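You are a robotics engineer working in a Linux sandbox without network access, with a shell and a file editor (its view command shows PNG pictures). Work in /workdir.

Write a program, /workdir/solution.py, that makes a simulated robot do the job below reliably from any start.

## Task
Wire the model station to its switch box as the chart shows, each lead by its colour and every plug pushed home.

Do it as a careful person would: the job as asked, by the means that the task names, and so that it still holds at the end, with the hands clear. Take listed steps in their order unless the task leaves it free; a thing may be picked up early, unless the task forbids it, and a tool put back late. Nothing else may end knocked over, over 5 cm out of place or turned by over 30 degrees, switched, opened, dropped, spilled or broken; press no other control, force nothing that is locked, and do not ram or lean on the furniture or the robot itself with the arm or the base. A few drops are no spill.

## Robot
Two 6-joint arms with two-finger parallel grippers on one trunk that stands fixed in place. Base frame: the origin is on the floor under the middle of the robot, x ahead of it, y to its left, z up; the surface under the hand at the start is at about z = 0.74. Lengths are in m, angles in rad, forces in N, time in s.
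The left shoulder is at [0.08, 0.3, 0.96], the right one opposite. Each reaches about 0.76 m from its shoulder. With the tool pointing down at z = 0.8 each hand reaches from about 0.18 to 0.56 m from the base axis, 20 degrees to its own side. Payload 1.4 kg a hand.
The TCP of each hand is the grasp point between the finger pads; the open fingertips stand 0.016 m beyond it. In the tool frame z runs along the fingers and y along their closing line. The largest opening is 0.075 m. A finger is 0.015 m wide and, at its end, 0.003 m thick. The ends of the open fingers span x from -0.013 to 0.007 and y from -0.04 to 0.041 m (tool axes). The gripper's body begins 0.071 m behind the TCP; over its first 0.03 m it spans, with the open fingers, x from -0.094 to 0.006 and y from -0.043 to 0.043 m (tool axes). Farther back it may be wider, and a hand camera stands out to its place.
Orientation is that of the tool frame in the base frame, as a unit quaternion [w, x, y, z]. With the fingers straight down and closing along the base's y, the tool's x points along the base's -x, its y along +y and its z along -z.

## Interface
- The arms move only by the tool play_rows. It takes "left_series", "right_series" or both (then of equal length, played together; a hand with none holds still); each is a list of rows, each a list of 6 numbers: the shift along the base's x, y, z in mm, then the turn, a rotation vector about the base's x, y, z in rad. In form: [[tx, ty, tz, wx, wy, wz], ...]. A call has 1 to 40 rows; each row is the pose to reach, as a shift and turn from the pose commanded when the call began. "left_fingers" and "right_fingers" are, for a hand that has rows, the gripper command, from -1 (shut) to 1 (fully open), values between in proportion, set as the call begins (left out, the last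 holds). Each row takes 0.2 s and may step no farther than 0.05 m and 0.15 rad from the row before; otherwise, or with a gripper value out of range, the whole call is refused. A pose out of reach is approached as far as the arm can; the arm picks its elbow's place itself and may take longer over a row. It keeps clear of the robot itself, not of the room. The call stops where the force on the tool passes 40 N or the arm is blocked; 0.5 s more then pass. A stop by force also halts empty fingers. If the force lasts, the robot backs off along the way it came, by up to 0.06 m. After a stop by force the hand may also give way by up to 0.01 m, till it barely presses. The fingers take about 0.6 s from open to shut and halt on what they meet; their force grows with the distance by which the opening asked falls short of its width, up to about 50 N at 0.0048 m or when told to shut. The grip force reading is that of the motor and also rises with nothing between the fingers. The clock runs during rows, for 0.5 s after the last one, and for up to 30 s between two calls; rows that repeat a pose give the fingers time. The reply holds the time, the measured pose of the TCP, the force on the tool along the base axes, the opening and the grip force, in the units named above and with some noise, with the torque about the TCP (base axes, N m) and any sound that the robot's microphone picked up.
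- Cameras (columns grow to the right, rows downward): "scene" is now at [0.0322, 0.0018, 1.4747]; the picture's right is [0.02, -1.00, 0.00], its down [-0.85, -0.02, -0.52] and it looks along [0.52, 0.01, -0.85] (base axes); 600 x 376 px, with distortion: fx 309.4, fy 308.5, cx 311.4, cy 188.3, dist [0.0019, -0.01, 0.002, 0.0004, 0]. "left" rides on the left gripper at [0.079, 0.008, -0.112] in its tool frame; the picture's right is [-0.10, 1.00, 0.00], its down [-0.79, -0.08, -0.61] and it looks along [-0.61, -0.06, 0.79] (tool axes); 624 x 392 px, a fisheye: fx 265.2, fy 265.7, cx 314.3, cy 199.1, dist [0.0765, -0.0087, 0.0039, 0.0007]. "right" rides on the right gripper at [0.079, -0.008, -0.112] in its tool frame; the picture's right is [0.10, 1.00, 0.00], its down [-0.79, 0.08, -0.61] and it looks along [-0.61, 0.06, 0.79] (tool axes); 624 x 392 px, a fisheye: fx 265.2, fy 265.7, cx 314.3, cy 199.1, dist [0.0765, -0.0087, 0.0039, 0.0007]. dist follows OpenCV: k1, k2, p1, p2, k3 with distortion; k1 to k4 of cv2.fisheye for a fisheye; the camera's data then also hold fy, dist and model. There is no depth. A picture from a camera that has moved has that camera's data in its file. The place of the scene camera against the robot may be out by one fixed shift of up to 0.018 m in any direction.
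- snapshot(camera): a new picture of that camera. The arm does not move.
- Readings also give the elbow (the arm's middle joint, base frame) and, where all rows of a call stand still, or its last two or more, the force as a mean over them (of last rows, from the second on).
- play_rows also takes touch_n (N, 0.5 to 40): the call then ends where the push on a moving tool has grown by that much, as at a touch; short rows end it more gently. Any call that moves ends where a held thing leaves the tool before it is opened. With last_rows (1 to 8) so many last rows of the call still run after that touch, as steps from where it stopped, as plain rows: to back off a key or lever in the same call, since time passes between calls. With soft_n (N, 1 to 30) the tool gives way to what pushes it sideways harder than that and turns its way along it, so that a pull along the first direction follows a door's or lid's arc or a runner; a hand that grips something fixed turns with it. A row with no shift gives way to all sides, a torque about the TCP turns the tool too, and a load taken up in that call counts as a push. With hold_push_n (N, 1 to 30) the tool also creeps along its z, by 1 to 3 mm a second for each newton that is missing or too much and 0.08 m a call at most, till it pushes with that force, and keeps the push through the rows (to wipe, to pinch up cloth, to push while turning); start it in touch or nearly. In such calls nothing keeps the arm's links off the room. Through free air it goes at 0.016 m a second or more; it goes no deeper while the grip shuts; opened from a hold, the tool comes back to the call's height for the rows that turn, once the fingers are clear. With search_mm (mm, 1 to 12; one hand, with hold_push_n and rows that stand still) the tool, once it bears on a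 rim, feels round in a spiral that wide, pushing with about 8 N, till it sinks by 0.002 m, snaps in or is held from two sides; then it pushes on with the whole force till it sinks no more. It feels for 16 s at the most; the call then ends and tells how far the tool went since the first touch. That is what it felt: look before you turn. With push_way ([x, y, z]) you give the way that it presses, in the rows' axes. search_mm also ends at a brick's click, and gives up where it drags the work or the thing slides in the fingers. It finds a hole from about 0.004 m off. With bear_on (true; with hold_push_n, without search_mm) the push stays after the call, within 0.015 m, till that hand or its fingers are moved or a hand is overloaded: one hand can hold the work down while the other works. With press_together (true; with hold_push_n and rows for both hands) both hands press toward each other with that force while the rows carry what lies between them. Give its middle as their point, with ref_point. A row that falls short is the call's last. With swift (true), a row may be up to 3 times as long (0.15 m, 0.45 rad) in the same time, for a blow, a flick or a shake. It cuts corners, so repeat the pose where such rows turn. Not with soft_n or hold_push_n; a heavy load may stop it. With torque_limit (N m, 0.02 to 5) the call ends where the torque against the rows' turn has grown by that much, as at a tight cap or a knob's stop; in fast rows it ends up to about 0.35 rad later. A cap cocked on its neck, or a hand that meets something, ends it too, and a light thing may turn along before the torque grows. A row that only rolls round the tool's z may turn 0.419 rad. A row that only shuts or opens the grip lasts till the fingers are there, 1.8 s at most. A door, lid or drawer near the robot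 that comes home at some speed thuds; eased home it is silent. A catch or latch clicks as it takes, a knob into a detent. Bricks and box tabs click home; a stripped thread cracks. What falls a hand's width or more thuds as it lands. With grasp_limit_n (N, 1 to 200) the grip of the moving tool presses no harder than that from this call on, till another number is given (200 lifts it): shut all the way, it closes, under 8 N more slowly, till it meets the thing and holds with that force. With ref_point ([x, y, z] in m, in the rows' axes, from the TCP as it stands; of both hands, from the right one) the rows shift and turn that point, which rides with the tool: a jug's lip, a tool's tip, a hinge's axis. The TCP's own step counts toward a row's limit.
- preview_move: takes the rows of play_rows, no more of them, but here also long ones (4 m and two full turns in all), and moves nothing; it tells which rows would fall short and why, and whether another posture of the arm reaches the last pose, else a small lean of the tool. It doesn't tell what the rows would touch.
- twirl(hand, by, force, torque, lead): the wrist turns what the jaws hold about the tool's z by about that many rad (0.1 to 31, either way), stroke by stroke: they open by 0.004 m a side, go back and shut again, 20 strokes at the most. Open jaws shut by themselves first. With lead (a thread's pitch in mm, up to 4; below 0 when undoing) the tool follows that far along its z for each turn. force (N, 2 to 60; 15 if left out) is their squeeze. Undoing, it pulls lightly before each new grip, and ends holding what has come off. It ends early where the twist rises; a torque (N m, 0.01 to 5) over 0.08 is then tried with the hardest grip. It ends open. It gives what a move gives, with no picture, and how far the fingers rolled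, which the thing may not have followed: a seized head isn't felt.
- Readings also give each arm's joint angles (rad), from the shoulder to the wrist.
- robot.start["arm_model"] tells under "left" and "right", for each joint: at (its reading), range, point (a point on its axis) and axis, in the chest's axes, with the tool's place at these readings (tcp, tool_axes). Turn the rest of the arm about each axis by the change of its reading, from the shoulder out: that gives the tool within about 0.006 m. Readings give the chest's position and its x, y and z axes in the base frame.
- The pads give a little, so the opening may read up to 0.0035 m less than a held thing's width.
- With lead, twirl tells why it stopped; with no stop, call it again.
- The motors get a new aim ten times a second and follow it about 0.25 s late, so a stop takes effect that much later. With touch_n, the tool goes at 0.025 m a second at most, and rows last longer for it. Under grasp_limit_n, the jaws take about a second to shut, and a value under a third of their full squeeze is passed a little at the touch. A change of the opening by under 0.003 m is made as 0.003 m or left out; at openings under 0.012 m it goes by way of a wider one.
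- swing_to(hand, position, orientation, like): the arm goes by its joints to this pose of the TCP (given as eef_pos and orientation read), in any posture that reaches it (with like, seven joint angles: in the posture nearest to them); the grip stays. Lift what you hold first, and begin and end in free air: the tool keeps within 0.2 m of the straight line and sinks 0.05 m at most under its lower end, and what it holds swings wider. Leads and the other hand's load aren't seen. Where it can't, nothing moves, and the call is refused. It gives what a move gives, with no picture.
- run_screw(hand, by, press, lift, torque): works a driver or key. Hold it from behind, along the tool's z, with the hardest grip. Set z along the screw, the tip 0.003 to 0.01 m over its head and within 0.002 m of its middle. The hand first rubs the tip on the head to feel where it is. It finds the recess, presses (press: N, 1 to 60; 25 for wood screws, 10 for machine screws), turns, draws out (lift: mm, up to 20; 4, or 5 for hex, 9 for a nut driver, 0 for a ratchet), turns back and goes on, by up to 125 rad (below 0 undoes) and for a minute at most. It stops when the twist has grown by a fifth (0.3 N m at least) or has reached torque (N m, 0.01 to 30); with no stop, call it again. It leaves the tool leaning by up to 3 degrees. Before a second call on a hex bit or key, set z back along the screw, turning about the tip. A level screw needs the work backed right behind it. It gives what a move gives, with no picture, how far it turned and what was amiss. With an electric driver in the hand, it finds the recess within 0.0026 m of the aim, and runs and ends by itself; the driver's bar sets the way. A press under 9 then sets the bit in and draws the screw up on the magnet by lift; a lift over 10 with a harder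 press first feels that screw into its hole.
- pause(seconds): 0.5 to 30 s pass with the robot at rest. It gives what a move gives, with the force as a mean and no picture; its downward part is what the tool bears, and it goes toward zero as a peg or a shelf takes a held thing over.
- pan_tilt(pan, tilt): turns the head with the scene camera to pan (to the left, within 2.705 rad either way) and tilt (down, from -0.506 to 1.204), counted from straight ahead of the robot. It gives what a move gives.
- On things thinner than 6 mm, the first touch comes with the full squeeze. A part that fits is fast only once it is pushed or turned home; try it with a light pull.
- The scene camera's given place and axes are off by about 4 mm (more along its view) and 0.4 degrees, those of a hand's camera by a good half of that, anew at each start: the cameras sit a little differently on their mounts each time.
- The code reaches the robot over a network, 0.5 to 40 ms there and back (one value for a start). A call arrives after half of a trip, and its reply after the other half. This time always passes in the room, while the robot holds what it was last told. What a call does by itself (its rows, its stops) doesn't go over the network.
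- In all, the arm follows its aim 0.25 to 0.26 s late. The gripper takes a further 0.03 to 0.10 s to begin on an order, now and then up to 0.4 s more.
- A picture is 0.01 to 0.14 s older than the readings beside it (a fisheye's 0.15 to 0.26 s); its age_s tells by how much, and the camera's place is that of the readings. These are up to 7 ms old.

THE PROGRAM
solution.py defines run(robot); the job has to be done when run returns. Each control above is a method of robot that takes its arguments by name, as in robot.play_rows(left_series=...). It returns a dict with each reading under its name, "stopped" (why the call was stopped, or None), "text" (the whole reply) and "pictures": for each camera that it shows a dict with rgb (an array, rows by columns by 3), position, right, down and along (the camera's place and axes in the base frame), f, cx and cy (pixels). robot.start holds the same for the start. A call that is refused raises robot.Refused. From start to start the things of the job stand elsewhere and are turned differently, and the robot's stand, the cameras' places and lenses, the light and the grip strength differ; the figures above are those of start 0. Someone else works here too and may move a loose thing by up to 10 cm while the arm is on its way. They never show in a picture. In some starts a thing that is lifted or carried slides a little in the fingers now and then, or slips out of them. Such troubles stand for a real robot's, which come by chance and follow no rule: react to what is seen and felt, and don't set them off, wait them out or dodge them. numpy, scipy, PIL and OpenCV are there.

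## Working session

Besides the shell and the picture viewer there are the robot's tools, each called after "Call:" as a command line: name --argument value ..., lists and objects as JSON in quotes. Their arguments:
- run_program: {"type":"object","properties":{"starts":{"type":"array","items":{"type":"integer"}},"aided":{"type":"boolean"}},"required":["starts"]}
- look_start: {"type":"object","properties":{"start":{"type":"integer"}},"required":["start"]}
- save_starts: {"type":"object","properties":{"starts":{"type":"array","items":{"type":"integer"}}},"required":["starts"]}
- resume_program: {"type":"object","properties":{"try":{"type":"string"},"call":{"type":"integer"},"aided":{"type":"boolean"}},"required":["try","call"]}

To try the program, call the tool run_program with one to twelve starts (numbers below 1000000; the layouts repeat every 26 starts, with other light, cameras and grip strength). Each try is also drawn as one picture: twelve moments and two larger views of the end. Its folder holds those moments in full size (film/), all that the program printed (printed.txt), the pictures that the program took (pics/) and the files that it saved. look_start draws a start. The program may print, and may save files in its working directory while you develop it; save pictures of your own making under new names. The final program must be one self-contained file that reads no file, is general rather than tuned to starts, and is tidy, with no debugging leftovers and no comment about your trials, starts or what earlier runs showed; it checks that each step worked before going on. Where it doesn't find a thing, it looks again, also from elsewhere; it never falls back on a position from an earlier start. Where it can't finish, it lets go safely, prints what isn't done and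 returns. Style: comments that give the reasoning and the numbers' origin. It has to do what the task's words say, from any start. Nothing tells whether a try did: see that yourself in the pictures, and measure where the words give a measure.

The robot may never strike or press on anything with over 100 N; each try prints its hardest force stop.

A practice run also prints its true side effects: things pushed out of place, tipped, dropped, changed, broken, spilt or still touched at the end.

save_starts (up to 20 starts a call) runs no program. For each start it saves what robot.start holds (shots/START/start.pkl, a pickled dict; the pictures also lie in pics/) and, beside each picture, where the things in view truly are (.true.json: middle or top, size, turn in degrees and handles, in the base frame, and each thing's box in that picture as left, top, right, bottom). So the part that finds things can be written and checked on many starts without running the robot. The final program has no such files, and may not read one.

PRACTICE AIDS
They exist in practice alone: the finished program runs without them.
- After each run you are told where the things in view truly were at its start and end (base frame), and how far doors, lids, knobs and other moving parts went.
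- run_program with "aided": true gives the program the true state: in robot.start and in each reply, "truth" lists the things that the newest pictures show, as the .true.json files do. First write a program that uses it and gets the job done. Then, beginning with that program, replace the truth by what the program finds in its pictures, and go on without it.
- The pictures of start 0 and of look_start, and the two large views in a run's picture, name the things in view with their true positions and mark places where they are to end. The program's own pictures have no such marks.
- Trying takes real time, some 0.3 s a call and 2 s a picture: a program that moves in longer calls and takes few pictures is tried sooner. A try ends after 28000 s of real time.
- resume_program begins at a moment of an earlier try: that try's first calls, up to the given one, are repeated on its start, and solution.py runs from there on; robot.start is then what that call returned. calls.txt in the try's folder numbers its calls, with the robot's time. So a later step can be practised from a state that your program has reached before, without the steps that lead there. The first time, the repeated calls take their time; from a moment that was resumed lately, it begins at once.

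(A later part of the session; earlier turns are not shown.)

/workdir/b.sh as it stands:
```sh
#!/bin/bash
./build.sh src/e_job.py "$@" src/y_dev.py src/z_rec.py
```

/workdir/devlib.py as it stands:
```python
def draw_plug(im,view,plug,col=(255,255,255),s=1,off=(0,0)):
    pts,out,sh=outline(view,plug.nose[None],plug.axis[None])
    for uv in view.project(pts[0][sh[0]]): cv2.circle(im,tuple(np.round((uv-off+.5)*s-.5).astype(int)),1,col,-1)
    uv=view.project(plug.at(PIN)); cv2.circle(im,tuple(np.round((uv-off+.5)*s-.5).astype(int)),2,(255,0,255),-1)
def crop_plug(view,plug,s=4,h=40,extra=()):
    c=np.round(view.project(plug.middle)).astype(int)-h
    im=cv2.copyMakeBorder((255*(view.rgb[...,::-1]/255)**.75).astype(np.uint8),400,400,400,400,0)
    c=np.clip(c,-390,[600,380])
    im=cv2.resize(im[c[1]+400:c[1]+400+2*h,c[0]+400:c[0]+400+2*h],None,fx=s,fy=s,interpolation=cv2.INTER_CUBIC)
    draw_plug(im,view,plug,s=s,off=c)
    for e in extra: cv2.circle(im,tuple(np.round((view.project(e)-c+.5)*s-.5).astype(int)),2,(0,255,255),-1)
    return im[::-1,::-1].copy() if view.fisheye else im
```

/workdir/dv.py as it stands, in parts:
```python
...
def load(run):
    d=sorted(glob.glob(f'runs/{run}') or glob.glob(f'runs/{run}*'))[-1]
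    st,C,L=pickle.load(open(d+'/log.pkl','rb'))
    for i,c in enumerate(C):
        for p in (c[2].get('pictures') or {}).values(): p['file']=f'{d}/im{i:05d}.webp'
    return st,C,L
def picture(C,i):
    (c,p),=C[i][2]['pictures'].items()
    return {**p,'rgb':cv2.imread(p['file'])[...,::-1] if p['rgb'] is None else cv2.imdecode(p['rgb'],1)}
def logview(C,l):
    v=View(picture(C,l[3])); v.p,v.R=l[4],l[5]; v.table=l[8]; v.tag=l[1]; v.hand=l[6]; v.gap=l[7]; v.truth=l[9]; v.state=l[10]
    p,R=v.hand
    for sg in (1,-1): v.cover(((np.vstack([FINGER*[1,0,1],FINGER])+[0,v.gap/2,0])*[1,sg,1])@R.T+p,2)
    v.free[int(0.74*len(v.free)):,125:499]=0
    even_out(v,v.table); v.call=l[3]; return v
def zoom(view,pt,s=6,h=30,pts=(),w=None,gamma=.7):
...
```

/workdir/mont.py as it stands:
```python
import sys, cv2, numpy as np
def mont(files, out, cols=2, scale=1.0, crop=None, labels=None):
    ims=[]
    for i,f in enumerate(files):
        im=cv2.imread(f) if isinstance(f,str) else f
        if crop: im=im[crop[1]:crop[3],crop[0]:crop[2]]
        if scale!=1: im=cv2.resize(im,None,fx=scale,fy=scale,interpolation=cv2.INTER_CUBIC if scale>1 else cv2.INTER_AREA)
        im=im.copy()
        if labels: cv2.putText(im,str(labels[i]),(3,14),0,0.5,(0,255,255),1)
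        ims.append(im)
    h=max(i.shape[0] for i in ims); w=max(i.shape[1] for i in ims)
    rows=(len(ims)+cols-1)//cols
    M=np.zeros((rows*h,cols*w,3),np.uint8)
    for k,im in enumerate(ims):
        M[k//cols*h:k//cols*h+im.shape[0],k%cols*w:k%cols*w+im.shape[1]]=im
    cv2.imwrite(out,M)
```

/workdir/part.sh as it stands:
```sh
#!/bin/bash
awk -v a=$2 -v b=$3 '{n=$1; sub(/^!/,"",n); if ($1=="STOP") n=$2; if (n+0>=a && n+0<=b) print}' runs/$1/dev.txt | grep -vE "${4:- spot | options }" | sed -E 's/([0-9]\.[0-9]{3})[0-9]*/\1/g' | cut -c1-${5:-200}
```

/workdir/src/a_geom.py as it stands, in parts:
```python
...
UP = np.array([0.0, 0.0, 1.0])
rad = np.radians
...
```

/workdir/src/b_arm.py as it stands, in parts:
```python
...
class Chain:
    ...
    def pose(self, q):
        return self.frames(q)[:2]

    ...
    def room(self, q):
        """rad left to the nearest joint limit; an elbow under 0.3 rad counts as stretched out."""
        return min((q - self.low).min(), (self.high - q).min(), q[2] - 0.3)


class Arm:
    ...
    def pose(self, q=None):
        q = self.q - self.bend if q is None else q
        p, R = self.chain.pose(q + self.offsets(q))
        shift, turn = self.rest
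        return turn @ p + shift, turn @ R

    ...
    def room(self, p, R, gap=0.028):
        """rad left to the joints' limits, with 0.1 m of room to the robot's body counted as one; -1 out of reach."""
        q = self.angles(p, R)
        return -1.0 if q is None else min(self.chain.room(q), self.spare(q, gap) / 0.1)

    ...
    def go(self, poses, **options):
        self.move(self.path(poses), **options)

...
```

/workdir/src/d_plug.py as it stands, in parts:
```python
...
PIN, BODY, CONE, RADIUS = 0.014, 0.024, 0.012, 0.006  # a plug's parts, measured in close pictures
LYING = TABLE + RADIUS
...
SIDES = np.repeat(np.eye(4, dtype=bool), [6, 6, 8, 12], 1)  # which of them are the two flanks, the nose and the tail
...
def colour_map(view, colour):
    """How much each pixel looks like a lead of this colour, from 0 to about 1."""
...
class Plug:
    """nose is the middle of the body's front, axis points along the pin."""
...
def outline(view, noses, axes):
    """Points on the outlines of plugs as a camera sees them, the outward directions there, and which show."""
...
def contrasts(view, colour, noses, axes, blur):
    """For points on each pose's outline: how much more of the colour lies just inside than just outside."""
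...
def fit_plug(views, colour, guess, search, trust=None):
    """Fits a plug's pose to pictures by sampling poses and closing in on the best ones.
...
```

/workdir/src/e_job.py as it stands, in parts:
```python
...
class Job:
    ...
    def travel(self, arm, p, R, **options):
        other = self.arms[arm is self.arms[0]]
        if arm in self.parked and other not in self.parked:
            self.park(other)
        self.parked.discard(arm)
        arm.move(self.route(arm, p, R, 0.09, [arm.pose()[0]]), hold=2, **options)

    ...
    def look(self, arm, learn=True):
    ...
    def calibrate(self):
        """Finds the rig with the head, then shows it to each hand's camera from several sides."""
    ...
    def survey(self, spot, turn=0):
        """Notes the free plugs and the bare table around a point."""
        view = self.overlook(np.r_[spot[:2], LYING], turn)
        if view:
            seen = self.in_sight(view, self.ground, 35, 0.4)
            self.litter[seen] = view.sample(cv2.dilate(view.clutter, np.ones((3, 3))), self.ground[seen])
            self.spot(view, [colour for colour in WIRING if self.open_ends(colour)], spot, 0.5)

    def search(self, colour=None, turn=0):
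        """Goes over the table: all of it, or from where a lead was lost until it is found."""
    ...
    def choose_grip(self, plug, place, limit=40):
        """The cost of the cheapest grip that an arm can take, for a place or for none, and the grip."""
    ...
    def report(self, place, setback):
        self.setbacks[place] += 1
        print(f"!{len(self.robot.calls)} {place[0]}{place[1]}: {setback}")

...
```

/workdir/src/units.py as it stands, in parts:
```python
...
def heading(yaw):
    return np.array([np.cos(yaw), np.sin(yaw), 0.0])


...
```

```bash
cd /workdir && ls runs/017_start8 | head -5; ls runs/017_start8/pics | head -4; for s in 16 8; do grep -E "^[0-9]+ (parked|up|down120|swing|still|again|refused)|^STOP" runs/017_start$s/dev.txt | head -11 | cut -c1-420; done; ./part.sh 017_start8 60 400 " spot | held | touch | push | nose " 170
```

```text
calls.txt
dev.txt
film
film.png
im00003.webp
000_left.json
000_left.png
000_right.json
000_right.png
32 parked [0.3 -0.5 1.0] [0.2553 -0.4544 0.9993] (right joints allow a turn about the tool's z of: [2.793, -1.396])
33 up [0.3 -0.5 1.0] [0.3 -0.5 1.0] (right hand out of reach, approached as far as the arm can: row 1 (row 1: joint 4 at its end (1 is at the shoulder); short by 0.007 m and 0.0 rad) right joints allow a turn about the tool's z of: [2.618, -1.396])
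34 down120 [0.3 -0.5 1.0] [0.2549 -0.4559 0.9066] (right joints allow a turn about the tool's z of: [2.793, -1.396])
35 swing [0.3 -0.5 1.0] [0.2551 -0.4550 0.9989] ()
36 still [0.3 -0.5 1.0] [0.2556 -0.4547 0.9994] (right joints allow a turn about the tool's z of: [2.793, -1.396])
37 swing [0.3 -0.5 1.0] [0.2556 -0.4547 0.9994] ()
38 swing [0.3 -0.5 1.0] [0.2556 -0.4547 0.9994] ()
STOP 39 ['right hand out of reach, approached as far as the arm can: row 3 (row 3: joint 4 at its end (1 is at the shoulder); short by 0.006 m and 0.052 rad)']
32 parked [0.2665 -0.4514 1.0002] [0.2652 -0.4502 0.9998] (right joints allow a turn about the tool's z of: [2.793, -1.571])
33 up [0.2665 -0.4514 1.0002] [0.3 -0.4 1.0] (right hand out of reach, approached as far as the arm can: row 2 (row 2: joint 4 at its end (1 is at the shoulder); short by 0.028 m and 0.0 rad) right joints allow a turn about the tool's z of: [2.793, -1.571])
34 down120 [0.2665 -0.4514 1.0002] [0.2669 -0.4519 0.9154] (right joints allow a turn about the tool's z of: [2.793, -1.571])
35 swing [0.2665 -0.4514 1.0002] [0.2659 -0.4511 0.9986] ()
36 still [0.2665 -0.4514 1.0002] [0.2663 -0.4512 0.9989] (right joints allow a turn about the tool's z of: [2.793, -1.571])
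37 swing [0.2665 -0.4514 1.0002] [0.2663 -0.4512 0.9989] ()
38 swing [0.2665 -0.4514 1.0002] [0.2663 -0.4512 0.9989] ()
39 again [0.2665 -0.4514 1.0002] [0.2646 -0.4508 0.9983] (right joints allow a turn about the tool's z of: [2.793, -1.571])
40 again [0.2665 -0.4514 1.0002] [0.3 -0.5 1.0] (right joints allow a turn about the tool's z of: [2.793, -1.571])
85 up [0.3 -0.3 1.1] 0.0111 (([0.3290 -0.3300 0.7790] 13) ([0.3 -0.3 1.1] 125))
155 up [0.5 0.3 1.1] 0.0111 (([0.6 0.3 1.1] 125) ([0.5130 0.2700 0.7820] 2))
66 grip purple right body [0.0 0.0 10.0] True [0.368 -0.312 0.745] [0.407 -0.319 0.745]
!68 purple0: the plug is not where it was
70 grip orange right body [0.000 0.000 0.000] True [0.219 -0.318 0.746] [0.219 -0.318 0.746]
74 plug [0.218 -0.318 0.745] [0.032 0.999 -0.000] 0.299 (([0.177 -0.318 0.746] 90) ([0.217 -0.319 0.746] 90))
81 down [-2.1 0.2 0.2] [-2.1 0.9 7.8]
83 rooms 0.388 0.422 0.411
85 up [0.3 -0.3 1.1] 0.011 (([0.329 -0.330 0.779] 13) ([0.3 -0.3 1.1] 125))
87 over [0.3 -0.3 1.1] 0.011 (([0.291 -0.319 0.779] 5) ([0.3 -0.3 1.1] 126))
89 half [0.295 -0.202 0.975] 0.011 (([0.273 -0.302 0.749] 73) ([0.306 -0.204 0.974] 125))
91 down [0.279 -0.089 0.829] 0.011 (([0.273 -0.299 0.746] 90) ([0.293 -0.092 0.827] 125))
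91 aimed [0.250 -0.287 0.740] -86.68
115 poke [0.000 0.000] [-0.732 -0.030 0.114] [7.9 -0.0 0.3] [9.8 -0.0 -0.1] 0.848 [-10.2 0.0 0.5]
121 eased [9.8 0.1 0.2] 0.011 
133 eased [14.7 -1.2 1.0] 0.011 : snap
140 grip blue left body [0.000 0.000 0.000] True [0.490 0.270 0.745] [0.529 0.271 0.745]
144 plug [0.491 0.269 0.744] [0.013 -0.999 -0.000] 0.709 (([0.496 0.262 0.746] 90) ([0.536 0.263 0.746] 90))
151 down [-3.1 -0.5 -4.7] [0.5 0.4 2.8]
153 rooms 0.416 0.317 0.327
155 up [0.5 0.3 1.1] 0.011 (([0.6 0.3 1.1] 125) ([0.513 0.270 0.782] 2))
157 over [0.3 0.1 1.1] 0.011 (([0.3 0.1 1.1] 124) ([0.239 0.123 0.774] 4))
159 half [0.282 0.047 0.975] 0.010 (([0.299 0.043 0.974] 125) ([0.240 0.104 0.750] 70))
161 down [0.278 -0.045 0.827] 0.011 (([0.297 -0.047 0.826] 124) ([0.246 0.099 0.746] 90))
161 aimed [0.227 0.112 0.740] 94.01
185 poke [0.000 0.000] [-0.168 -0.191 0.407] [5.3 1.1 -0.5] [9.3 1.6 -0.7] 0.911 [-9.3 0.7 -0.1]
190 eased [13.6 1.2 -0.9] 0.011 : snap
196 grip yellow left body [0.000 0.000 0.000] True [0.278 0.226 0.746] [0.239 0.217 0.746]
200 plug [0.275 0.225 0.747] [0.203 -0.979 -0.000] 0.733 (([0.242 0.213 0.746] 90) ([0.281 0.221 0.746] 90))
207 down [-0.6 -0.6 -1.2] [-1.3 1.0 2.7]
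209 rooms 0.651 0.427 0.391
211 up [0.3 0.2 1.1] 0.011 (([0.318 0.220 0.772] 9) ([0.3 0.2 1.1] 125))
213 over [0.5 0.2 1.1] 0.011 (([0.468 0.229 0.780] 4) ([0.5 0.2 1.1] 125))
215 half [0.402 0.139 0.971] 0.011 (([0.458 0.221 0.748] 82) ([0.417 0.134 0.973] 125))
217 down [0.279 0.037 0.828] 0.011 (([0.447 0.206 0.746] 90) ([0.295 0.034 0.827] 125))
217 aimed [0.446 0.224 0.740] 42.03
241 poke [0.000 0.000] [-0.081 -0.503 0.469] [8.2 1.2 0.2] [9.9 1.3 0.2] 0.525 [-9.5 1.1 0.6]
247 eased [10.4 1.3 0.0] 0.011 
STOP 258 ['stopped in row 6 (left hand): the arm was blocked (hand on something outside); the commanded pose is now the measured one']
!258 yellow0: the arm was stopped
265 grip red left body [0.000 0.000 0.000] True [0.233 0.150 0.746] [0.193 0.143 0.746]
269 plug [0.230 0.151 0.747] [0.164 -0.986 0.000] 0.578 (([0.195 0.140 0.746] 90) ([0.235 0.146 0.746] 90))
276 down [5.7 1.0 -0.2] [-1.2 1.3 4.3]
278 rooms 0.621 0.385 0.510
280 up [0.3 0.1 1.1] 0.011 (([0.313 0.157 0.772] 7) ([0.3 0.1 1.1] 127))
282 over [0.4 0.3 1.1] 0.011 (([0.354 0.249 0.774] 5) ([0.4 0.3 1.1] 127))
284 half [0.339 0.180 0.973] 0.011 (([0.342 0.249 0.749] 73) ([0.355 0.174 0.974] 127))
286 down [0.285 0.080 0.828] 0.011 (([0.342 0.249 0.749] 73) ([0.302 0.075 0.828] 126))
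286 aimed [0.314 0.254 0.740] 65.92
310 poke [0.000 0.000] [2.0 0.9 0.0] [8.0 1.3 0.1] [9.7 1.6 0.1] 0.705 [-10.5 0.1 0.6]
316 eased [11.0 1.4 -0.1] 0.011 
329 eased [13.4 0.6 -0.2] 0.011 
```

```bash
cd /workdir && cat > t45.py <<'E'
from dv import *
st,C,L=load(sys.argv[1])
ims=[];labs=[]
for a in sys.argv[2:]:
    i=int(a)
    while not C[i][2].get('pictures'): i-=1
    p=picture(C,i); im=(255*(p['rgb'][...,::-1]/255)**.8).astype(np.uint8)
    im=im[::-1,::-1] if p.get('model')=='fisheye' else im
    ims.append(cv2.resize(im,(624,392))); labs.append(i)
mont(ims,'v/a.png',2 if len(ims)<7 else 3,1 if len(ims)<7 else .8,labels=labs)
E
python t45.py 017_start8 67 71 73 86 192 332; ./part.sh 017_start0 60 400 " spot | held | touch | push | nose | down \[-" 170
```

```text
66 grip purple right body [35.0 0.0 0.0] True [0.475 -0.247 0.745] [0.437 -0.238 0.745]
70 plug [0.475 -0.247 0.744] [0.252 0.967 -0.000] 0.352 
79 rooms 0.626 0.440 -1
81 up [0.5 -0.2 1.1] 0.011 
!81 purple0: out of reach
86 grip orange right body [35.0 0.0 0.0] True [0.296 -0.267 0.746] [0.335 -0.276 0.746]
90 plug [0.294 -0.267 0.747] [0.229 0.973 0.000] 0.583 (([0.290 -0.263 0.746] 90) ([0.329 -0.272 0.746] 90))
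97 down [0.119 -0.180 0.933] [-1.4 0.8 6.7]
99 rooms 0.494 0.469 0.483
101 up [0.4 -0.3 1.1] 0.010 (([0.4 -0.3 1.1] 89) ([0.334 -0.274 0.788] 1))
103 over [0.4 -0.3 1.1] 0.010 (([0.4 -0.3 1.1] 89) ([0.369 -0.273 0.787] 1))
105 half [0.399 -0.158 0.975] 0.010 (([0.402 -0.155 0.964] 90) ([0.376 -0.257 0.752] 63))
107 down [0.384 -0.046 0.827] 0.010 (([0.387 -0.044 0.816] 89) ([0.376 -0.257 0.752] 63))
107 aimed [0.355 -0.243 0.740] -87.58
132 poke [0.000 0.000] [-0.790 0.650 -0.397] [5.4 0.1 0.2] [9.2 0.7 0.1] 0.254 [-8.5 0.6 -0.2]
135 eased [14.1 0.2 0.5] 0.010 : snap
142 grip blue left body [35.0 10.0 0.0] True [0.596 0.298 0.745] [0.636 0.294 0.745]
146 plug [0.591 0.307 0.746] [-0.071 -0.997 0.000] -0.035 (([0.585 0.304 0.746] 90) ([0.625 0.300 0.746] 90))
!146 blue0: the plug is not where it was
149 grip yellow left body [35.0 0.0 0.0] True [0.419 0.270 0.746] [0.386 0.248 0.746]
153 plug [0.417 0.272 0.746] [0.552 -0.833 0.000] 0.707 (([0.376 0.252 0.746] 90) ([0.408 0.274 0.746] 90))
162 rooms 0.883 0.448 -1
164 up [0.4 0.2 1.1] 0.011 (([0.369 0.253 0.786] 3) ([0.4 0.3 1.1] 90))
!164 yellow0: out of reach
169 grip red left body [35.0 0.0 0.0] True [0.418 0.174 0.746] [0.385 0.164 0.746]
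173 plug [0.418 0.175 0.746] [0.184 -0.982 0.000] 0.831 (([0.374 0.167 0.746] 90) ([0.408 0.177 0.746] 90))
182 rooms 0.757 0.397 0.392
184 up [0.4 0.2 1.1] 0.011 (([0.364 0.142 0.782] 7) ([0.4 0.2 1.1] 90))
186 over [0.5 0.3 1.1] 0.011 (([0.438 0.310 0.785] 5) ([0.5 0.3 1.1] 90))
188 half [0.445 0.221 0.972] 0.011 (([0.432 0.293 0.750] 70) ([0.444 0.225 0.963] 90))
190 down [0.389 0.122 0.829] 0.011 (([0.428 0.293 0.746] 90) ([0.389 0.127 0.818] 91))
190 aimed [0.431 0.296 0.740] 64.69
215 poke [0.000 0.000] [-0.678 -0.204 -0.266] [3.1 -0.4 -0.6] [8.0 -0.9 -0.8] 0.902 [-7.5 1.2 -0.9]
219 eased [13.9 -0.8 -0.4] 0.011 : snap
```

View /workdir/v/a.png

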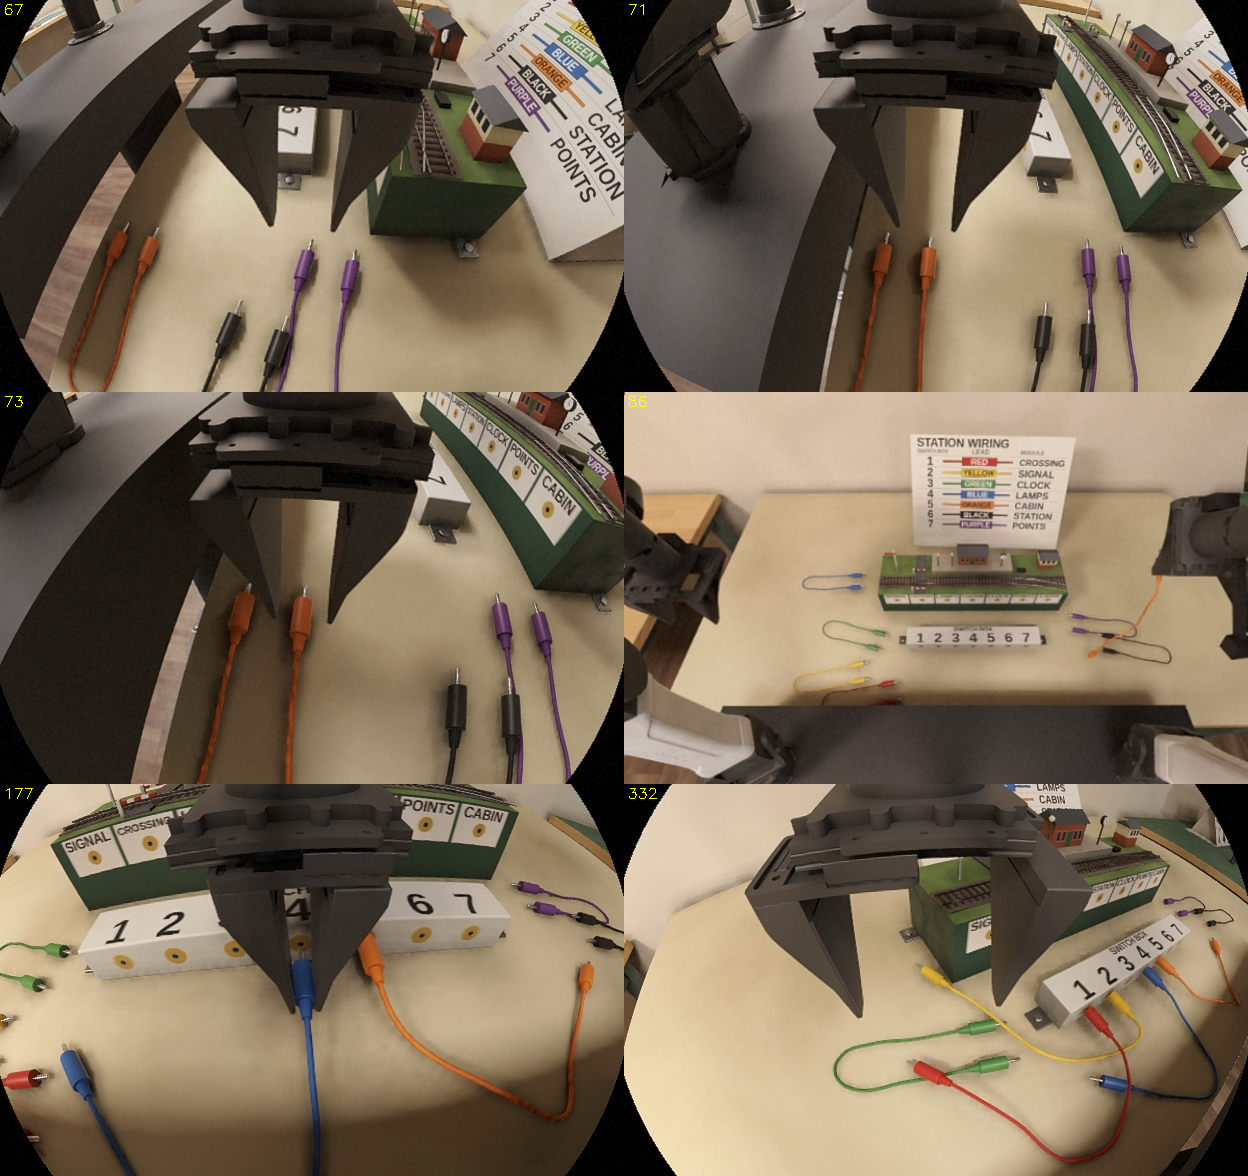

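```bash
cd /workdir
grep -E "^(6[0-9]) spot purple" runs/017_start8/dev.txt; cat > t46.py <<'E'
from dv import *
st,C,L=load(sys.argv[1]); call=int(sys.argv[2]); col=sys.argv[3]; pt=np.array([float(sys.argv[4]),float(sys.argv[5]),LYING])
l=[l for l in L if l[0]=='view' and l[3]==call][0]
v=logview(C,l); print(l[11],l[12],v.table,v.p)
ims=[zoom(v,pt,5,40)]
rgb=v.rgb
for m in (colour_map(v,col)[...,None].repeat(3,-1)*255,v.clutter[...,None].repeat(3,-1)*255,np.clip(v.shares*200,0,255)):
    v.rgb=m; ims.append(zoom(v,pt,5,40,gamma=1))
v.rgb=rgb
mont(ims,'v/a.png',4,.8)
E
python t46.py 017_start8 67 purple 0.38 -0.312
```

```text
61 spot purple ()
63 spot purple ()
66 spot purple (([0.4079 -0.3190 0.7459] 79 0.65 0 0) ([0.3687 -0.3122 0.7459] 80 0.56 0 0))
68 spot purple (([0.4058 -0.3188 0.7459] 81 0.53 0 0))
False None [173.0703 152.7188 118.5859] [ 0.3764 -0.4012  0.958 ]
```

View /workdir/v/a.png

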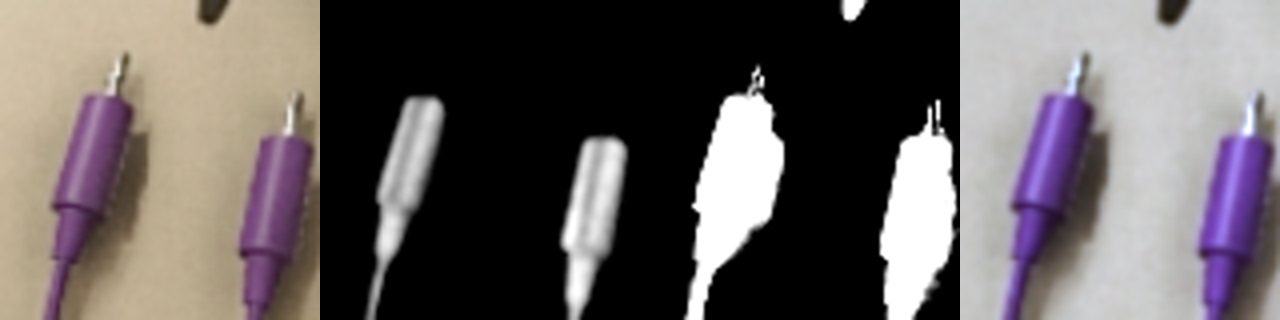

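```bash
cd /workdir && cat > t47.py <<'E'
from dv import *
ims=[]
for run,call,col,x,y,yaw in [('017_start8',67,'purple',.3687,-.3122,80),('017_start8',67,'purple',.407,-.319,80),('017_start0',145,'blue',.591,.307,-94),('017_start0',69,'purple',.475,-.247,75),('017_start8',73,'orange',.218,-.318,88)]:
    st,C,L=load(run)
    l=[l for l in L if l[0]=='view' and l[3]==call][0]
    v=logview(C,l); a=heading(rad(yaw)); g=Plug(np.array([x,y,LYING])+a*BODY/2,a)
    p=fit_plug([v],col,g,(0.003,0.002,1e-4,0.15,1e-3))
    (c,),(sh,)=contrasts(v,col,p.nose[None],p.axis[None],2)
    print(p.middle,p.score,[round(float(c[s&sh].mean()),2) for s in SIDES],l[11])
    pts=outline(v,p.nose[None],p.axis[None])[0][0][sh]
    ims.append(zoom(v,p.middle,5,32,pts)); v.rgb=colour_map(v,col)[...,None].repeat(3,-1)*255; ims.append(zoom(v,p.middle,5,32,pts,gamma=1))
mont(ims[::2]+ims[1::2],'v/a.png',5,.85)
E
python t47.py
```

```text
[ 0.3666 -0.3124  0.7459] 0.3100554943084717 [0.68, 0.13, 0.56, 0.59] False
[ 0.4058 -0.3188  0.7459] 0.5294702053070068 [0.82, 0.39, 0.71, 0.76] False
[0.5961 0.3029 0.7459] 0.7113061547279358 [0.63, 0.81, 0.93, 0.79] False
[ 0.4749 -0.2504  0.7459] 0.3513866662979126 [0.73, 0.18, 0.56, 0.63] False
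[ 0.2187 -0.3192  0.746 ] 0.28996333479881287 [0.24, 0.48, 0.33, 0.32] True
```

View /workdir/v/a.png

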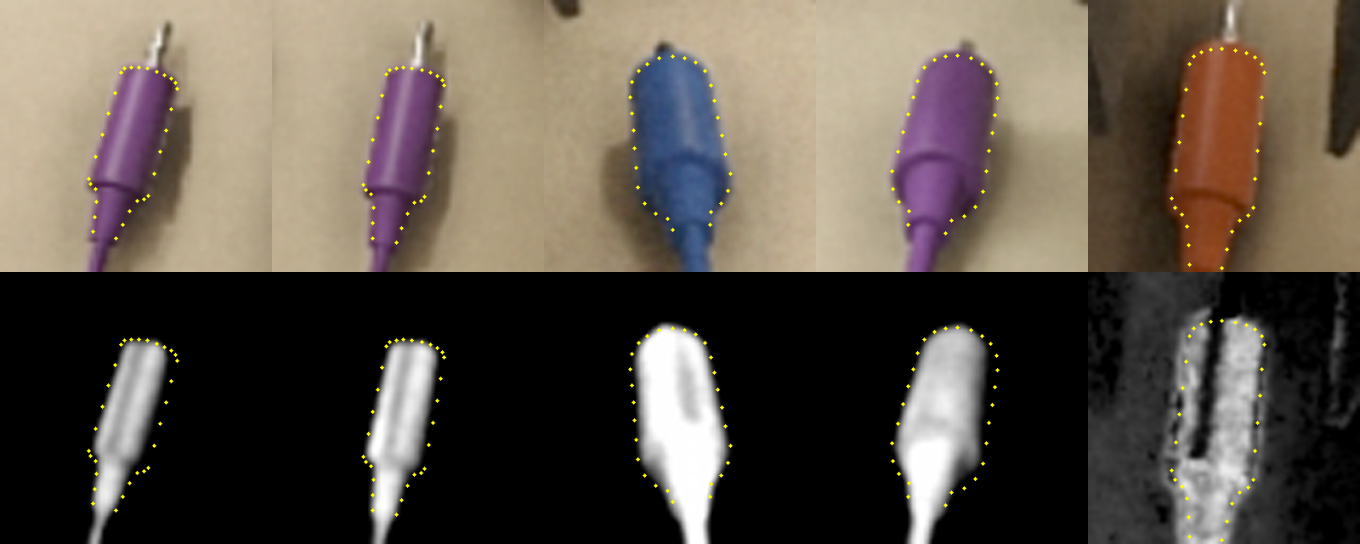

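```bash
cd /workdir && cat > src/x3.py <<'E'


def run(robot):
    j = Job(robot)
    j.calibrate()
    j.search()
    for colour in ("red", "yellow", "green", "blue", "purple", "black", "orange"):
      try:
        if j.loose[colour]: j.survey(j.loose[colour][0].middle)
        for pl in j.loose[colour]: pl.crowding = {}
        opts = [(*j.choose_grip(pl, (colour, 0)), pl) for pl in j.loose[colour][:2]]
        if not opts: continue
        cost, grip, plug = min(opts, key=lambda o: o[0])
        if grip is None: continue
        arm = grip.arm
        p, R = grip.pose(plug)
        height = next(h for h in (0.09, 0.07, 0.05, 0.03) if h < 0.04 or arm.room(p + h * UP, R) > 0.02)
        j.travel(arm, p + height * UP, R, opening=0.028)
        j.look(arm)
        arm.go([(p + 0.024 * UP, R)], hold=2, step=0.025)
        j.look(arm)
      except Setback as e:
        j.report((colour, 0), e)
E
./b.sh src/x3.py
```

```text
(no output)
```

Call:
run_program --starts '[2,3,10,14,16,17,19,21,44,57]' --aided true

```text
start 2: the program ran to its end; ended at 190 s after 97 calls; force stops 0; side effects: none; picture: runs/018_start2/film.png
truly, at the start (base frame, m): red lead middle [0.337, 0.412, 0.743]; red plug middle [0.302, 0.327, 0.746], turned 164.0 degrees; red plug middle [0.342, 0.32, 0.746], turned -4.0 degrees; yellow lead middle [0.438, 0.495, 0.743]; yellow plug middle [0.39, 0.417, 0.746], turned -14.0 degrees; yellow plug middle [0.427, 0.404, 0.746], turned 149.0 degrees; green lead middle [0.458, 0.414, 0.743]; green plug middle [0.421, 0.328, 0.746], turned 171.0 degrees; green plug middle [0.46, 0.325, 0.746], turned 171.0 degrees; blue lead middle [0.615, 0.492, 0.743]; blue plug middle [0.605, 0.4, 0.746], turned 10.0 degrees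; blue plug middle [0.644, 0.404, 0.746], turned 34.0 degrees; orange lead middle [0.408, -0.193, 0.743]; orange plug middle [0.366, -0.111, 0.746], turned 22.0 degrees; orange plug middle [0.405, -0.101, 0.746], turned 24.0 degrees; black lead middle [0.473, -0.207, 0.743]
truly, at the end (base frame, m): red lead middle [0.337, 0.412, 0.743]; red plug middle [0.302, 0.327, 0.746], turned 164.0 degrees; red plug middle [0.342, 0.32, 0.746], turned -4.0 degrees; yellow lead middle [0.438, 0.495, 0.743]; yellow plug middle [0.39, 0.417, 0.746], turned -14.0 degrees; yellow plug middle [0.427, 0.404, 0.746], turned 149.0 degrees; green lead middle [0.458, 0.414, 0.743]; green plug middle [0.421, 0.328, 0.746], turned 171.0 degrees; green plug middle [0.46, 0.325, 0.746], turned 171.0 degrees; blue lead middle [0.615, 0.492, 0.743]; blue plug middle [0.605, 0.4, 0.746], turned 10.0 degrees; blue plug middle [0.644, 0.404, 0.746], turned 34.0 degrees; orange lead middle [0.408, -0.193, 0.743]; orange plug middle [0.366, -0.111, 0.746], turned 22.0 degrees; orange plug middle [0.405, -0.101, 0.746], turned 24.0 degrees; black lead middle [0.473, -0.207, 0.743]

start 3: the program ran to its end; ended at 185 s after 99 calls; force stops 0; side effects: none; picture: runs/018_start3/film.png
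truly, at the start (base frame, m): red lead middle [0.272, 0.216, 0.743]; red plug middle [0.29, 0.125, 0.746], turned -162.0 degrees; red plug middle [0.326, 0.141, 0.746], turned 30.0 degrees; yellow lead middle [0.309, 0.374, 0.743]; yellow plug middle [0.331, 0.284, 0.746], turned 30.0 degrees; yellow plug middle [0.366, 0.301, 0.746], turned -173.0 degrees; green lead middle [0.423, 0.266, 0.743]; green plug middle [0.414, 0.175, 0.746], turned 180.0 degrees; green plug middle [0.453, 0.179, 0.746], turned -180.0 degrees; blue lead middle [0.567, 0.356, 0.743]; blue plug middle [0.574, 0.264, 0.746], turned 20.0 degrees; blue plug middle [0.612, 0.275, 0.746], turned 45.0 degrees; orange lead middle [0.295, -0.363, 0.743]; orange plug middle [0.271, -0.275, 0.746], turned 4.0 degrees; orange plug middle [0.311, -0.272, 0.746], turned 2.0 degrees; black lead middle [0.333, -0.365, 0.743]
truly, at the end (base frame, m): red lead middle [0.272, 0.216, 0.743]; red plug middle [0.29, 0.125, 0.746], turned -162.0 degrees; red plug middle [0.326, 0.141, 0.746], turned 30.0 degrees; yellow lead middle [0.309, 0.374, 0.743]; yellow plug middle [0.331, 0.284, 0.746], turned 30.0 degrees; yellow plug middle [0.366, 0.301, 0.746], turned -173.0 degrees; green lead middle [0.423, 0.266, 0.743]; green plug middle [0.414, 0.175, 0.746], turned 180.0 degrees; green plug middle [0.453, 0.179, 0.746], turned -180.0 degrees; blue lead middle [0.567, 0.356, 0.743]; blue plug middle [0.574, 0.264, 0.746], turned 20.0 degrees; blue plug middle [0.612, 0.275, 0.746], turned 45.0 degrees; orange lead middle [0.295, -0.363, 0.743]; orange plug middle [0.271, -0.275, 0.746], turned 4.0 degrees; orange plug middle [0.311, -0.272, 0.746], turned 2.0 degrees; black lead middle [0.333, -0.365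, 0.743]

start 10: the program ran to its end; ended at 185 s after 99 calls; force stops 0; side effects: none; picture: runs/018_start10/film.png
truly, at the start (base frame, m): red lead middle [0.3, 0.518, 0.743]; red plug middle [0.283, 0.427, 0.746], turned 176.0 degrees; red plug middle [0.323, 0.428, 0.746], turned 8.0 degrees; yellow lead middle [0.457, 0.514, 0.743]; yellow plug middle [0.402, 0.44, 0.746], turned -20.0 degrees; yellow plug middle [0.438, 0.424, 0.746], turned 137.0 degrees; green lead middle [0.533, 0.493, 0.743]; green plug middle [0.488, 0.413, 0.746], turned 156.0 degrees; green plug middle [0.526, 0.402, 0.746], turned 157.0 degrees; blue lead middle [0.686, 0.496, 0.743]; blue plug middle [0.672, 0.405, 0.746], turned 7.0 degrees; blue plug middle [0.711, 0.407, 0.746], turned 32.0 degrees; orange lead middle [0.419, -0.385, 0.743]; orange plug middle [0.397, -0.296, 0.746], turned 3.0 degrees; orange plug middle [0.438, -0.295, 0.746], turned -145.0 degrees; black lead middle [0.437, -0.306, 0.747]
truly, at the end (base frame, m): red lead middle [0.3, 0.518, 0.743]; red plug middle [0.283, 0.427, 0.746], turned 176.0 degrees; red plug middle [0.323, 0.428, 0.746], turned 8.0 degrees; yellow lead middle [0.457, 0.514, 0.743]; yellow plug middle [0.402, 0.44, 0.746], turned -20.0 degrees; yellow plug middle [0.438, 0.424, 0.746], turned 137.0 degrees; green lead middle [0.533, 0.493, 0.743]; green plug middle [0.488, 0.413, 0.746], turned 156.0 degrees; green plug middle [0.526, 0.402, 0.746], turned 157.0 degrees; blue lead middle [0.686, 0.496, 0.743]; blue plug middle [0.672, 0.405, 0.746], turned 7.0 degrees; blue plug middle [0.711, 0.407, 0.746], turned 32.0 degrees; orange lead middle [0.419, -0.385, 0.743]; orange plug middle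 [0.397, -0.296, 0.746], turned 3.0 degrees; orange plug middle [0.438, -0.295, 0.746], turned -145.0 degrees; black lead middle [0.437, -0.306, 0.747]

start 14: the program ran to its end; ended at 183 s after 95 calls; force stops 0; side effects: none; picture: runs/018_start14/film.png
truly, at the start (base frame, m): red lead middle [0.227, 0.232, 0.743]; red plug middle [0.229, 0.14, 0.746], turned -173.0 degrees; red plug middle [0.268, 0.149, 0.746], turned 19.0 degrees; yellow lead middle [0.318, 0.203, 0.743]; yellow plug middle [0.354, 0.118, 0.746], turned 40.0 degrees; yellow plug middle [0.387, 0.141, 0.746], turned -164.0 degrees; green lead middle [0.481, 0.307, 0.743]; green plug middle [0.443, 0.223, 0.746], turned 161.0 degrees; green plug middle [0.482, 0.215, 0.746], turned 162.0 degrees; blue lead middle [0.606, 0.318, 0.743]; blue plug middle [0.557, 0.24, 0.746], turned -16.0 degrees; blue plug middle [0.594, 0.226, 0.746], turned 8.0 degrees; orange lead middle [0.223, -0.37, 0.743]; orange plug middle [0.228, -0.279, 0.746], turned -11.0 degrees; orange plug middle [0.266, -0.289, 0.746], turned -5.0 degrees; black lead middle [0.473, -0.413, 0.743]
truly, at the end (base frame, m): red lead middle [0.227, 0.232, 0.743]; red plug middle [0.229, 0.14, 0.746], turned -173.0 degrees; red plug middle [0.268, 0.149, 0.746], turned 19.0 degrees; yellow lead middle [0.318, 0.203, 0.743]; yellow plug middle [0.354, 0.118, 0.746], turned 40.0 degrees; yellow plug middle [0.387, 0.141, 0.746], turned -164.0 degrees; green lead middle [0.481, 0.307, 0.743]; green plug middle [0.443, 0.223, 0.746], turned 161.0 degrees; green plug middle [0.482, 0.215, 0.746], turned 162.0 degrees; blue lead middle [0.606, 0.318, 0.743]; blue plug middle [0.557, 0.24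, 0.746], turned -16.0 degrees; blue plug middle [0.594, 0.226, 0.746], turned 8.0 degrees; orange lead middle [0.223, -0.37, 0.743]; orange plug middle [0.228, -0.279, 0.746], turned -11.0 degrees; orange plug middle [0.266, -0.289, 0.746], turned -5.0 degrees; black lead middle [0.473, -0.413, 0.743]

start 16: the program ran to its end; ended at 182 s after 97 calls; force stops 0; side effects: none; picture: runs/018_start16/film.png
truly, at the start (base frame, m): red lead middle [0.195, 0.453, 0.743]; red plug middle [0.192, 0.361, 0.746], turned -175.0 degrees; red plug middle [0.232, 0.368, 0.746], turned 17.0 degrees; yellow lead middle [0.28, 0.39, 0.743]; yellow plug middle [0.297, 0.3, 0.746], turned 27.0 degrees; yellow plug middle [0.333, 0.315, 0.746], turned -176.0 degrees; green lead middle [0.4, 0.435, 0.743]; green plug middle [0.375, 0.347, 0.746], turned 170.0 degrees; green plug middle [0.415, 0.344, 0.746], turned 170.0 degrees; blue lead middle [0.528, 0.468, 0.743]; orange lead middle [0.226, -0.243, 0.743]; orange plug middle [0.203, -0.154, 0.746], turned 10.0 degrees; orange plug middle [0.243, -0.153, 0.746], turned 10.0 degrees; black lead middle [0.313, -0.382, 0.743]; black plug middle [0.309, -0.289, 0.746], turned 165.0 degrees; black plug middle [0.348, -0.296, 0.746], turned 160.0 degrees
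truly, at the end (base frame, m): red lead middle [0.195, 0.453, 0.743]; red plug middle [0.192, 0.361, 0.746], turned -175.0 degrees; red plug middle [0.232, 0.368, 0.746], turned 17.0 degrees; yellow lead middle [0.28, 0.39, 0.743]; yellow plug middle [0.297, 0.3, 0.746], turned 27.0 degrees; yellow plug middle [0.333, 0.315, 0.746], turned -176.0 degrees; green lead middle [0.4, 0.435, 0.743]; green plug middle [0.375, 0.347, 0.746], turned 170.0 degrees; green plug middle [0.415, 0.344, 0.746], turned 170.0 degrees; blue lead middle [0.528, 0.468, 0.743]; blue plug middle [0.545, 0.378, 0.746], turned 27.0 degrees; blue plug middle [0.581, 0.393, 0.746], turned 51.0 degrees; orange lead middle [0.226, -0.243, 0.743]; orange plug middle [0.203, -0.154, 0.746], turned 10.0 degrees; orange plug middle [0.243, -0.153, 0.746], turned 10.0 degrees; black lead middle [0.313, -0.382, 0.743]

start 17: the program ran to its end; ended at 183 s after 97 calls; force stops 0; side effects: none; picture: runs/018_start17/film.png
truly, at the start (base frame, m): red lead middle [0.322, 0.331, 0.743]; red plug middle [0.315, 0.239, 0.746], turned -179.0 degrees; red plug middle [0.355, 0.245, 0.746], turned 12.0 degrees; yellow lead middle [0.337, 0.21, 0.745]; yellow plug middle [0.282, 0.133, 0.746], turned -14.0 degrees; yellow plug middle [0.321, 0.123, 0.746], turned -14.0 degrees; green lead middle [0.423, 0.286, 0.743]; green plug middle [0.399, 0.197, 0.746], turned 171.0 degrees; green plug middle [0.439, 0.195, 0.746], turned 171.0 degrees; blue lead middle [0.619, 0.366, 0.743]; blue plug middle [0.63, 0.274, 0.746], turned 23.0 degrees; blue plug middle [0.668, 0.287, 0.746], turned 47.0 degrees; orange lead middle [0.35, -0.421, 0.744]; orange plug middle [0.286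, -0.354, 0.746], turned 33.0 degrees; orange plug middle [0.321, -0.334, 0.746], turned 31.0 degrees; black lead middle [0.4, -0.395, 0.743]
truly, at the end (base frame, m): red lead middle [0.322, 0.331, 0.743]; red plug middle [0.315, 0.239, 0.746], turned -179.0 degrees; red plug middle [0.355, 0.245, 0.746], turned 12.0 degrees; yellow lead middle [0.337, 0.21, 0.745]; yellow plug middle [0.282, 0.133, 0.746], turned -14.0 degrees; yellow plug middle [0.321, 0.123, 0.746], turned -14.0 degrees; green lead middle [0.423, 0.286, 0.743]; green plug middle [0.399, 0.197, 0.746], turned 171.0 degrees; green plug middle [0.439, 0.195, 0.746], turned 171.0 degrees; blue lead middle [0.619, 0.366, 0.743]; blue plug middle [0.63, 0.274, 0.746], turned 23.0 degrees; blue plug middle [0.668, 0.287, 0.746], turned 47.0 degrees; orange lead middle [0.35, -0.421, 0.744]; orange plug middle [0.286, -0.354, 0.746], turned 33.0 degrees; orange plug middle [0.321, -0.334, 0.746], turned 31.0 degrees; black lead middle [0.4, -0.395, 0.743]

start 19: the program ran to its end; ended at 188 s after 97 calls; force stops 0; side effects: none; picture: runs/018_start19/film.png
truly, at the start (base frame, m): red lead middle [0.243, 0.25, 0.743]; red plug middle [0.195, 0.171, 0.746], turned 155.0 degrees; red plug middle [0.233, 0.158, 0.746], turned -13.0 degrees; yellow lead middle [0.36, 0.377, 0.743]; yellow plug middle [0.306, 0.302, 0.746], turned -10.0 degrees; yellow plug middle [0.343, 0.286, 0.746], turned 166.0 degrees; green lead middle [0.335, 0.287, 0.743]; green plug middle [0.286, 0.21, 0.746], turned 148.0 degrees; green plug middle [0.323, 0.196, 0.746], turned 103.0 degrees; blue lead middle [0.448, 0.36, 0.743]; blue plug middle [0.441, 0.268, 0.746], turned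 12.0 degrees; blue plug middle [0.48, 0.273, 0.746], turned 36.0 degrees; orange lead middle [0.26, -0.505, 0.743]; orange plug middle [0.236, -0.416, 0.746], turned 10.0 degrees; orange plug middle [0.276, -0.414, 0.746], turned 10.0 degrees; black lead middle [0.362, -0.427, 0.743]
truly, at the end (base frame, m): red lead middle [0.243, 0.25, 0.743]; red plug middle [0.195, 0.171, 0.746], turned 155.0 degrees; red plug middle [0.233, 0.158, 0.746], turned -13.0 degrees; yellow lead middle [0.36, 0.377, 0.743]; yellow plug middle [0.306, 0.302, 0.746], turned -10.0 degrees; yellow plug middle [0.343, 0.286, 0.746], turned 166.0 degrees; green lead middle [0.335, 0.287, 0.743]; green plug middle [0.286, 0.21, 0.746], turned 148.0 degrees; green plug middle [0.323, 0.196, 0.746], turned 103.0 degrees; blue lead middle [0.448, 0.36, 0.743]; blue plug middle [0.441, 0.268, 0.746], turned 12.0 degrees; blue plug middle [0.48, 0.273, 0.746], turned 36.0 degrees; orange lead middle [0.26, -0.505, 0.743]; orange plug middle [0.236, -0.416, 0.746], turned 10.0 degrees; orange plug middle [0.276, -0.414, 0.746], turned 10.0 degrees; black lead middle [0.362, -0.427, 0.743]

start 21: the program ran to its end; ended at 181 s after 95 calls; force stops 0; side effects: none; picture: runs/018_start21/film.png
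truly, at the start (base frame, m): red lead middle [0.43, 0.482, 0.743]; red plug middle [0.369, 0.412, 0.746], turned 148.0 degrees; red plug middle [0.404, 0.393, 0.746], turned 152.0 degrees; yellow lead middle [0.489, 0.489, 0.743]; yellow plug middle [0.461, 0.402, 0.746], turned -15.0 degrees; yellow plug middle [0.5, 0.396, 0.746], turned 17.0 degrees; green lead middle [0.456, 0.396, 0.743]; green plug middle [0.42, 0.311, 0.746], turned 11.0 degrees; green plug middle [0.459, 0.304, 0.746], turned 158.0 degrees; blue lead middle [0.624, 0.515, 0.743]; blue plug middle [0.65, 0.426, 0.746], turned 33.0 degrees; blue plug middle [0.685, 0.446, 0.746], turned 57.0 degrees; orange lead middle [0.419, -0.193, 0.743]; orange plug middle [0.399, -0.104, 0.746], turned 10.0 degrees; orange plug middle [0.439, -0.103, 0.746], turned 5.0 degrees; black lead middle [0.49, -0.259, 0.743]
truly, at the end (base frame, m): red lead middle [0.43, 0.482, 0.743]; red plug middle [0.369, 0.412, 0.746], turned 148.0 degrees; red plug middle [0.404, 0.393, 0.746], turned 152.0 degrees; yellow lead middle [0.489, 0.489, 0.743]; yellow plug middle [0.461, 0.402, 0.746], turned -15.0 degrees; yellow plug middle [0.5, 0.396, 0.746], turned 17.0 degrees; green lead middle [0.456, 0.396, 0.743]; green plug middle [0.42, 0.311, 0.746], turned 11.0 degrees; green plug middle [0.459, 0.304, 0.746], turned 158.0 degrees; blue lead middle [0.624, 0.515, 0.743]; blue plug middle [0.65, 0.426, 0.746], turned 33.0 degrees; blue plug middle [0.685, 0.446, 0.746], turned 57.0 degrees; orange lead middle [0.419, -0.193, 0.743]; orange plug middle [0.399, -0.104, 0.746], turned 10.0 degrees; orange plug middle [0.439, -0.103, 0.746], turned 5.0 degrees; black lead middle [0.49, -0.259, 0.743]

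start 44: the program ran to its end; ended at 182 s after 95 calls; force stops 0; side effects: none; picture: runs/018_start44/film.png
truly, at the start (base frame, m): red lead middle [0.296, 0.158, 0.743]; red plug middle [0.269, 0.069, 0.746], turned 169.0 degrees; red plug middle [0.309, 0.066, 0.746], turned 1.0 degrees; yellow lead middle [0.374, 0.224, 0.743]; yellow plug middle [0.348, 0.135, 0.746], turned 0.0 degrees; yellow plug middle [0.387, 0.132, 0.746], turned 157.0 degrees; green lead middle [0.496, 0.159, 0.743]; green plug middle [0.43, 0.096, 0.746], turned 139.0 degrees; green plug middle [0.463, 0.073, 0.746], turned 140.0 degrees; blue lead middle [0.643, 0.215, 0.743]; blue plug middle [0.629, 0.124, 0.746], turned 7.0 degrees; blue plug middle [0.669, 0.127, 0.746], turned 32.0 degrees; orange lead middle [0.317, -0.465, 0.743]; orange plug middle [0.294, -0.376, 0.746], turned 10.0 degrees; orange plug middle [0.334, -0.374, 0.746], turned 12.0 degrees; black lead middle [0.332, -0.53, 0.744]
truly, at the end (base frame, m): red lead middle [0.296, 0.158, 0.743]; red plug middle [0.269, 0.069, 0.746], turned 169.0 degrees; red plug middle [0.309, 0.066, 0.746], turned 1.0 degrees; yellow lead middle [0.374, 0.224, 0.743]; yellow plug middle [0.348, 0.135, 0.746], turned 0.0 degrees; yellow plug middle [0.387, 0.132, 0.746], turned 157.0 degrees; green lead middle [0.496, 0.159, 0.743]; green plug middle [0.43, 0.096, 0.746], turned 139.0 degrees; green plug middle [0.463, 0.073, 0.746], turned 140.0 degrees; blue lead middle [0.643, 0.215, 0.743]; blue plug middle [0.629, 0.124, 0.746], turned 7.0 degrees; blue plug middle [0.669, 0.127, 0.746], turned 32.0 degrees; orange lead middle [0.317, -0.465, 0.743]; orange plug middle [0.294, -0.376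, 0.746], turned 10.0 degrees; orange plug middle [0.334, -0.374, 0.746], turned 12.0 degrees; black lead middle [0.332, -0.53, 0.744]

start 57: the program ran to its end; ended at 184 s after 97 calls; force stops 0; side effects: none; picture: runs/018_start57/film.png
truly, at the start (base frame, m): red lead middle [0.271, 0.421, 0.743]; red plug middle [0.268, 0.329, 0.746], turned -175.0 degrees; red plug middle [0.308, 0.336, 0.746], turned 15.0 degrees; yellow lead middle [0.324, 0.351, 0.744]; yellow plug middle [0.303, 0.263, 0.746], turned -1.0 degrees; yellow plug middle [0.343, 0.261, 0.746], turned 154.0 degrees; green lead middle [0.411, 0.451, 0.743]; green plug middle [0.434, 0.362, 0.746], turned -160.0 degrees; green plug middle [0.469, 0.38, 0.746], turned -160.0 degrees; blue lead middle [0.563, 0.463, 0.743]; blue plug middle [0.548, 0.372, 0.746], turned 7.0 degrees; blue plug middle [0.588, 0.375, 0.746], turned 32.0 degrees; orange lead middle [0.261, -0.231, 0.743]; orange plug middle [0.266, -0.139, 0.746], turned -8.0 degrees; orange plug middle [0.304, -0.15, 0.746], turned -8.0 degrees; black lead middle [0.422, -0.35, 0.743]
truly, at the end (base frame, m): red lead middle [0.271, 0.421, 0.743]; red plug middle [0.268, 0.329, 0.746], turned -175.0 degrees; red plug middle [0.308, 0.336, 0.746], turned 15.0 degrees; yellow lead middle [0.324, 0.351, 0.744]; yellow plug middle [0.303, 0.263, 0.746], turned -1.0 degrees; yellow plug middle [0.343, 0.261, 0.746], turned 154.0 degrees; green lead middle [0.411, 0.451, 0.743]; green plug middle [0.434, 0.362, 0.746], turned -160.0 degrees; green plug middle [0.469, 0.38, 0.746], turned -160.0 degrees; blue lead middle [0.563, 0.463, 0.743]; blue plug middle [0.548, 0.372, 0.746], turned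 7.0 degrees; blue plug middle [0.588, 0.375, 0.746], turned 32.0 degrees; orange lead middle [0.261, -0.231, 0.743]; orange plug middle [0.266, -0.139, 0.746], turned -8.0 degrees; orange plug middle [0.304, -0.15, 0.746], turned -8.0 degrees; black plug middle [0.373, -0.272, 0.746], turned -165.0 degrees
```

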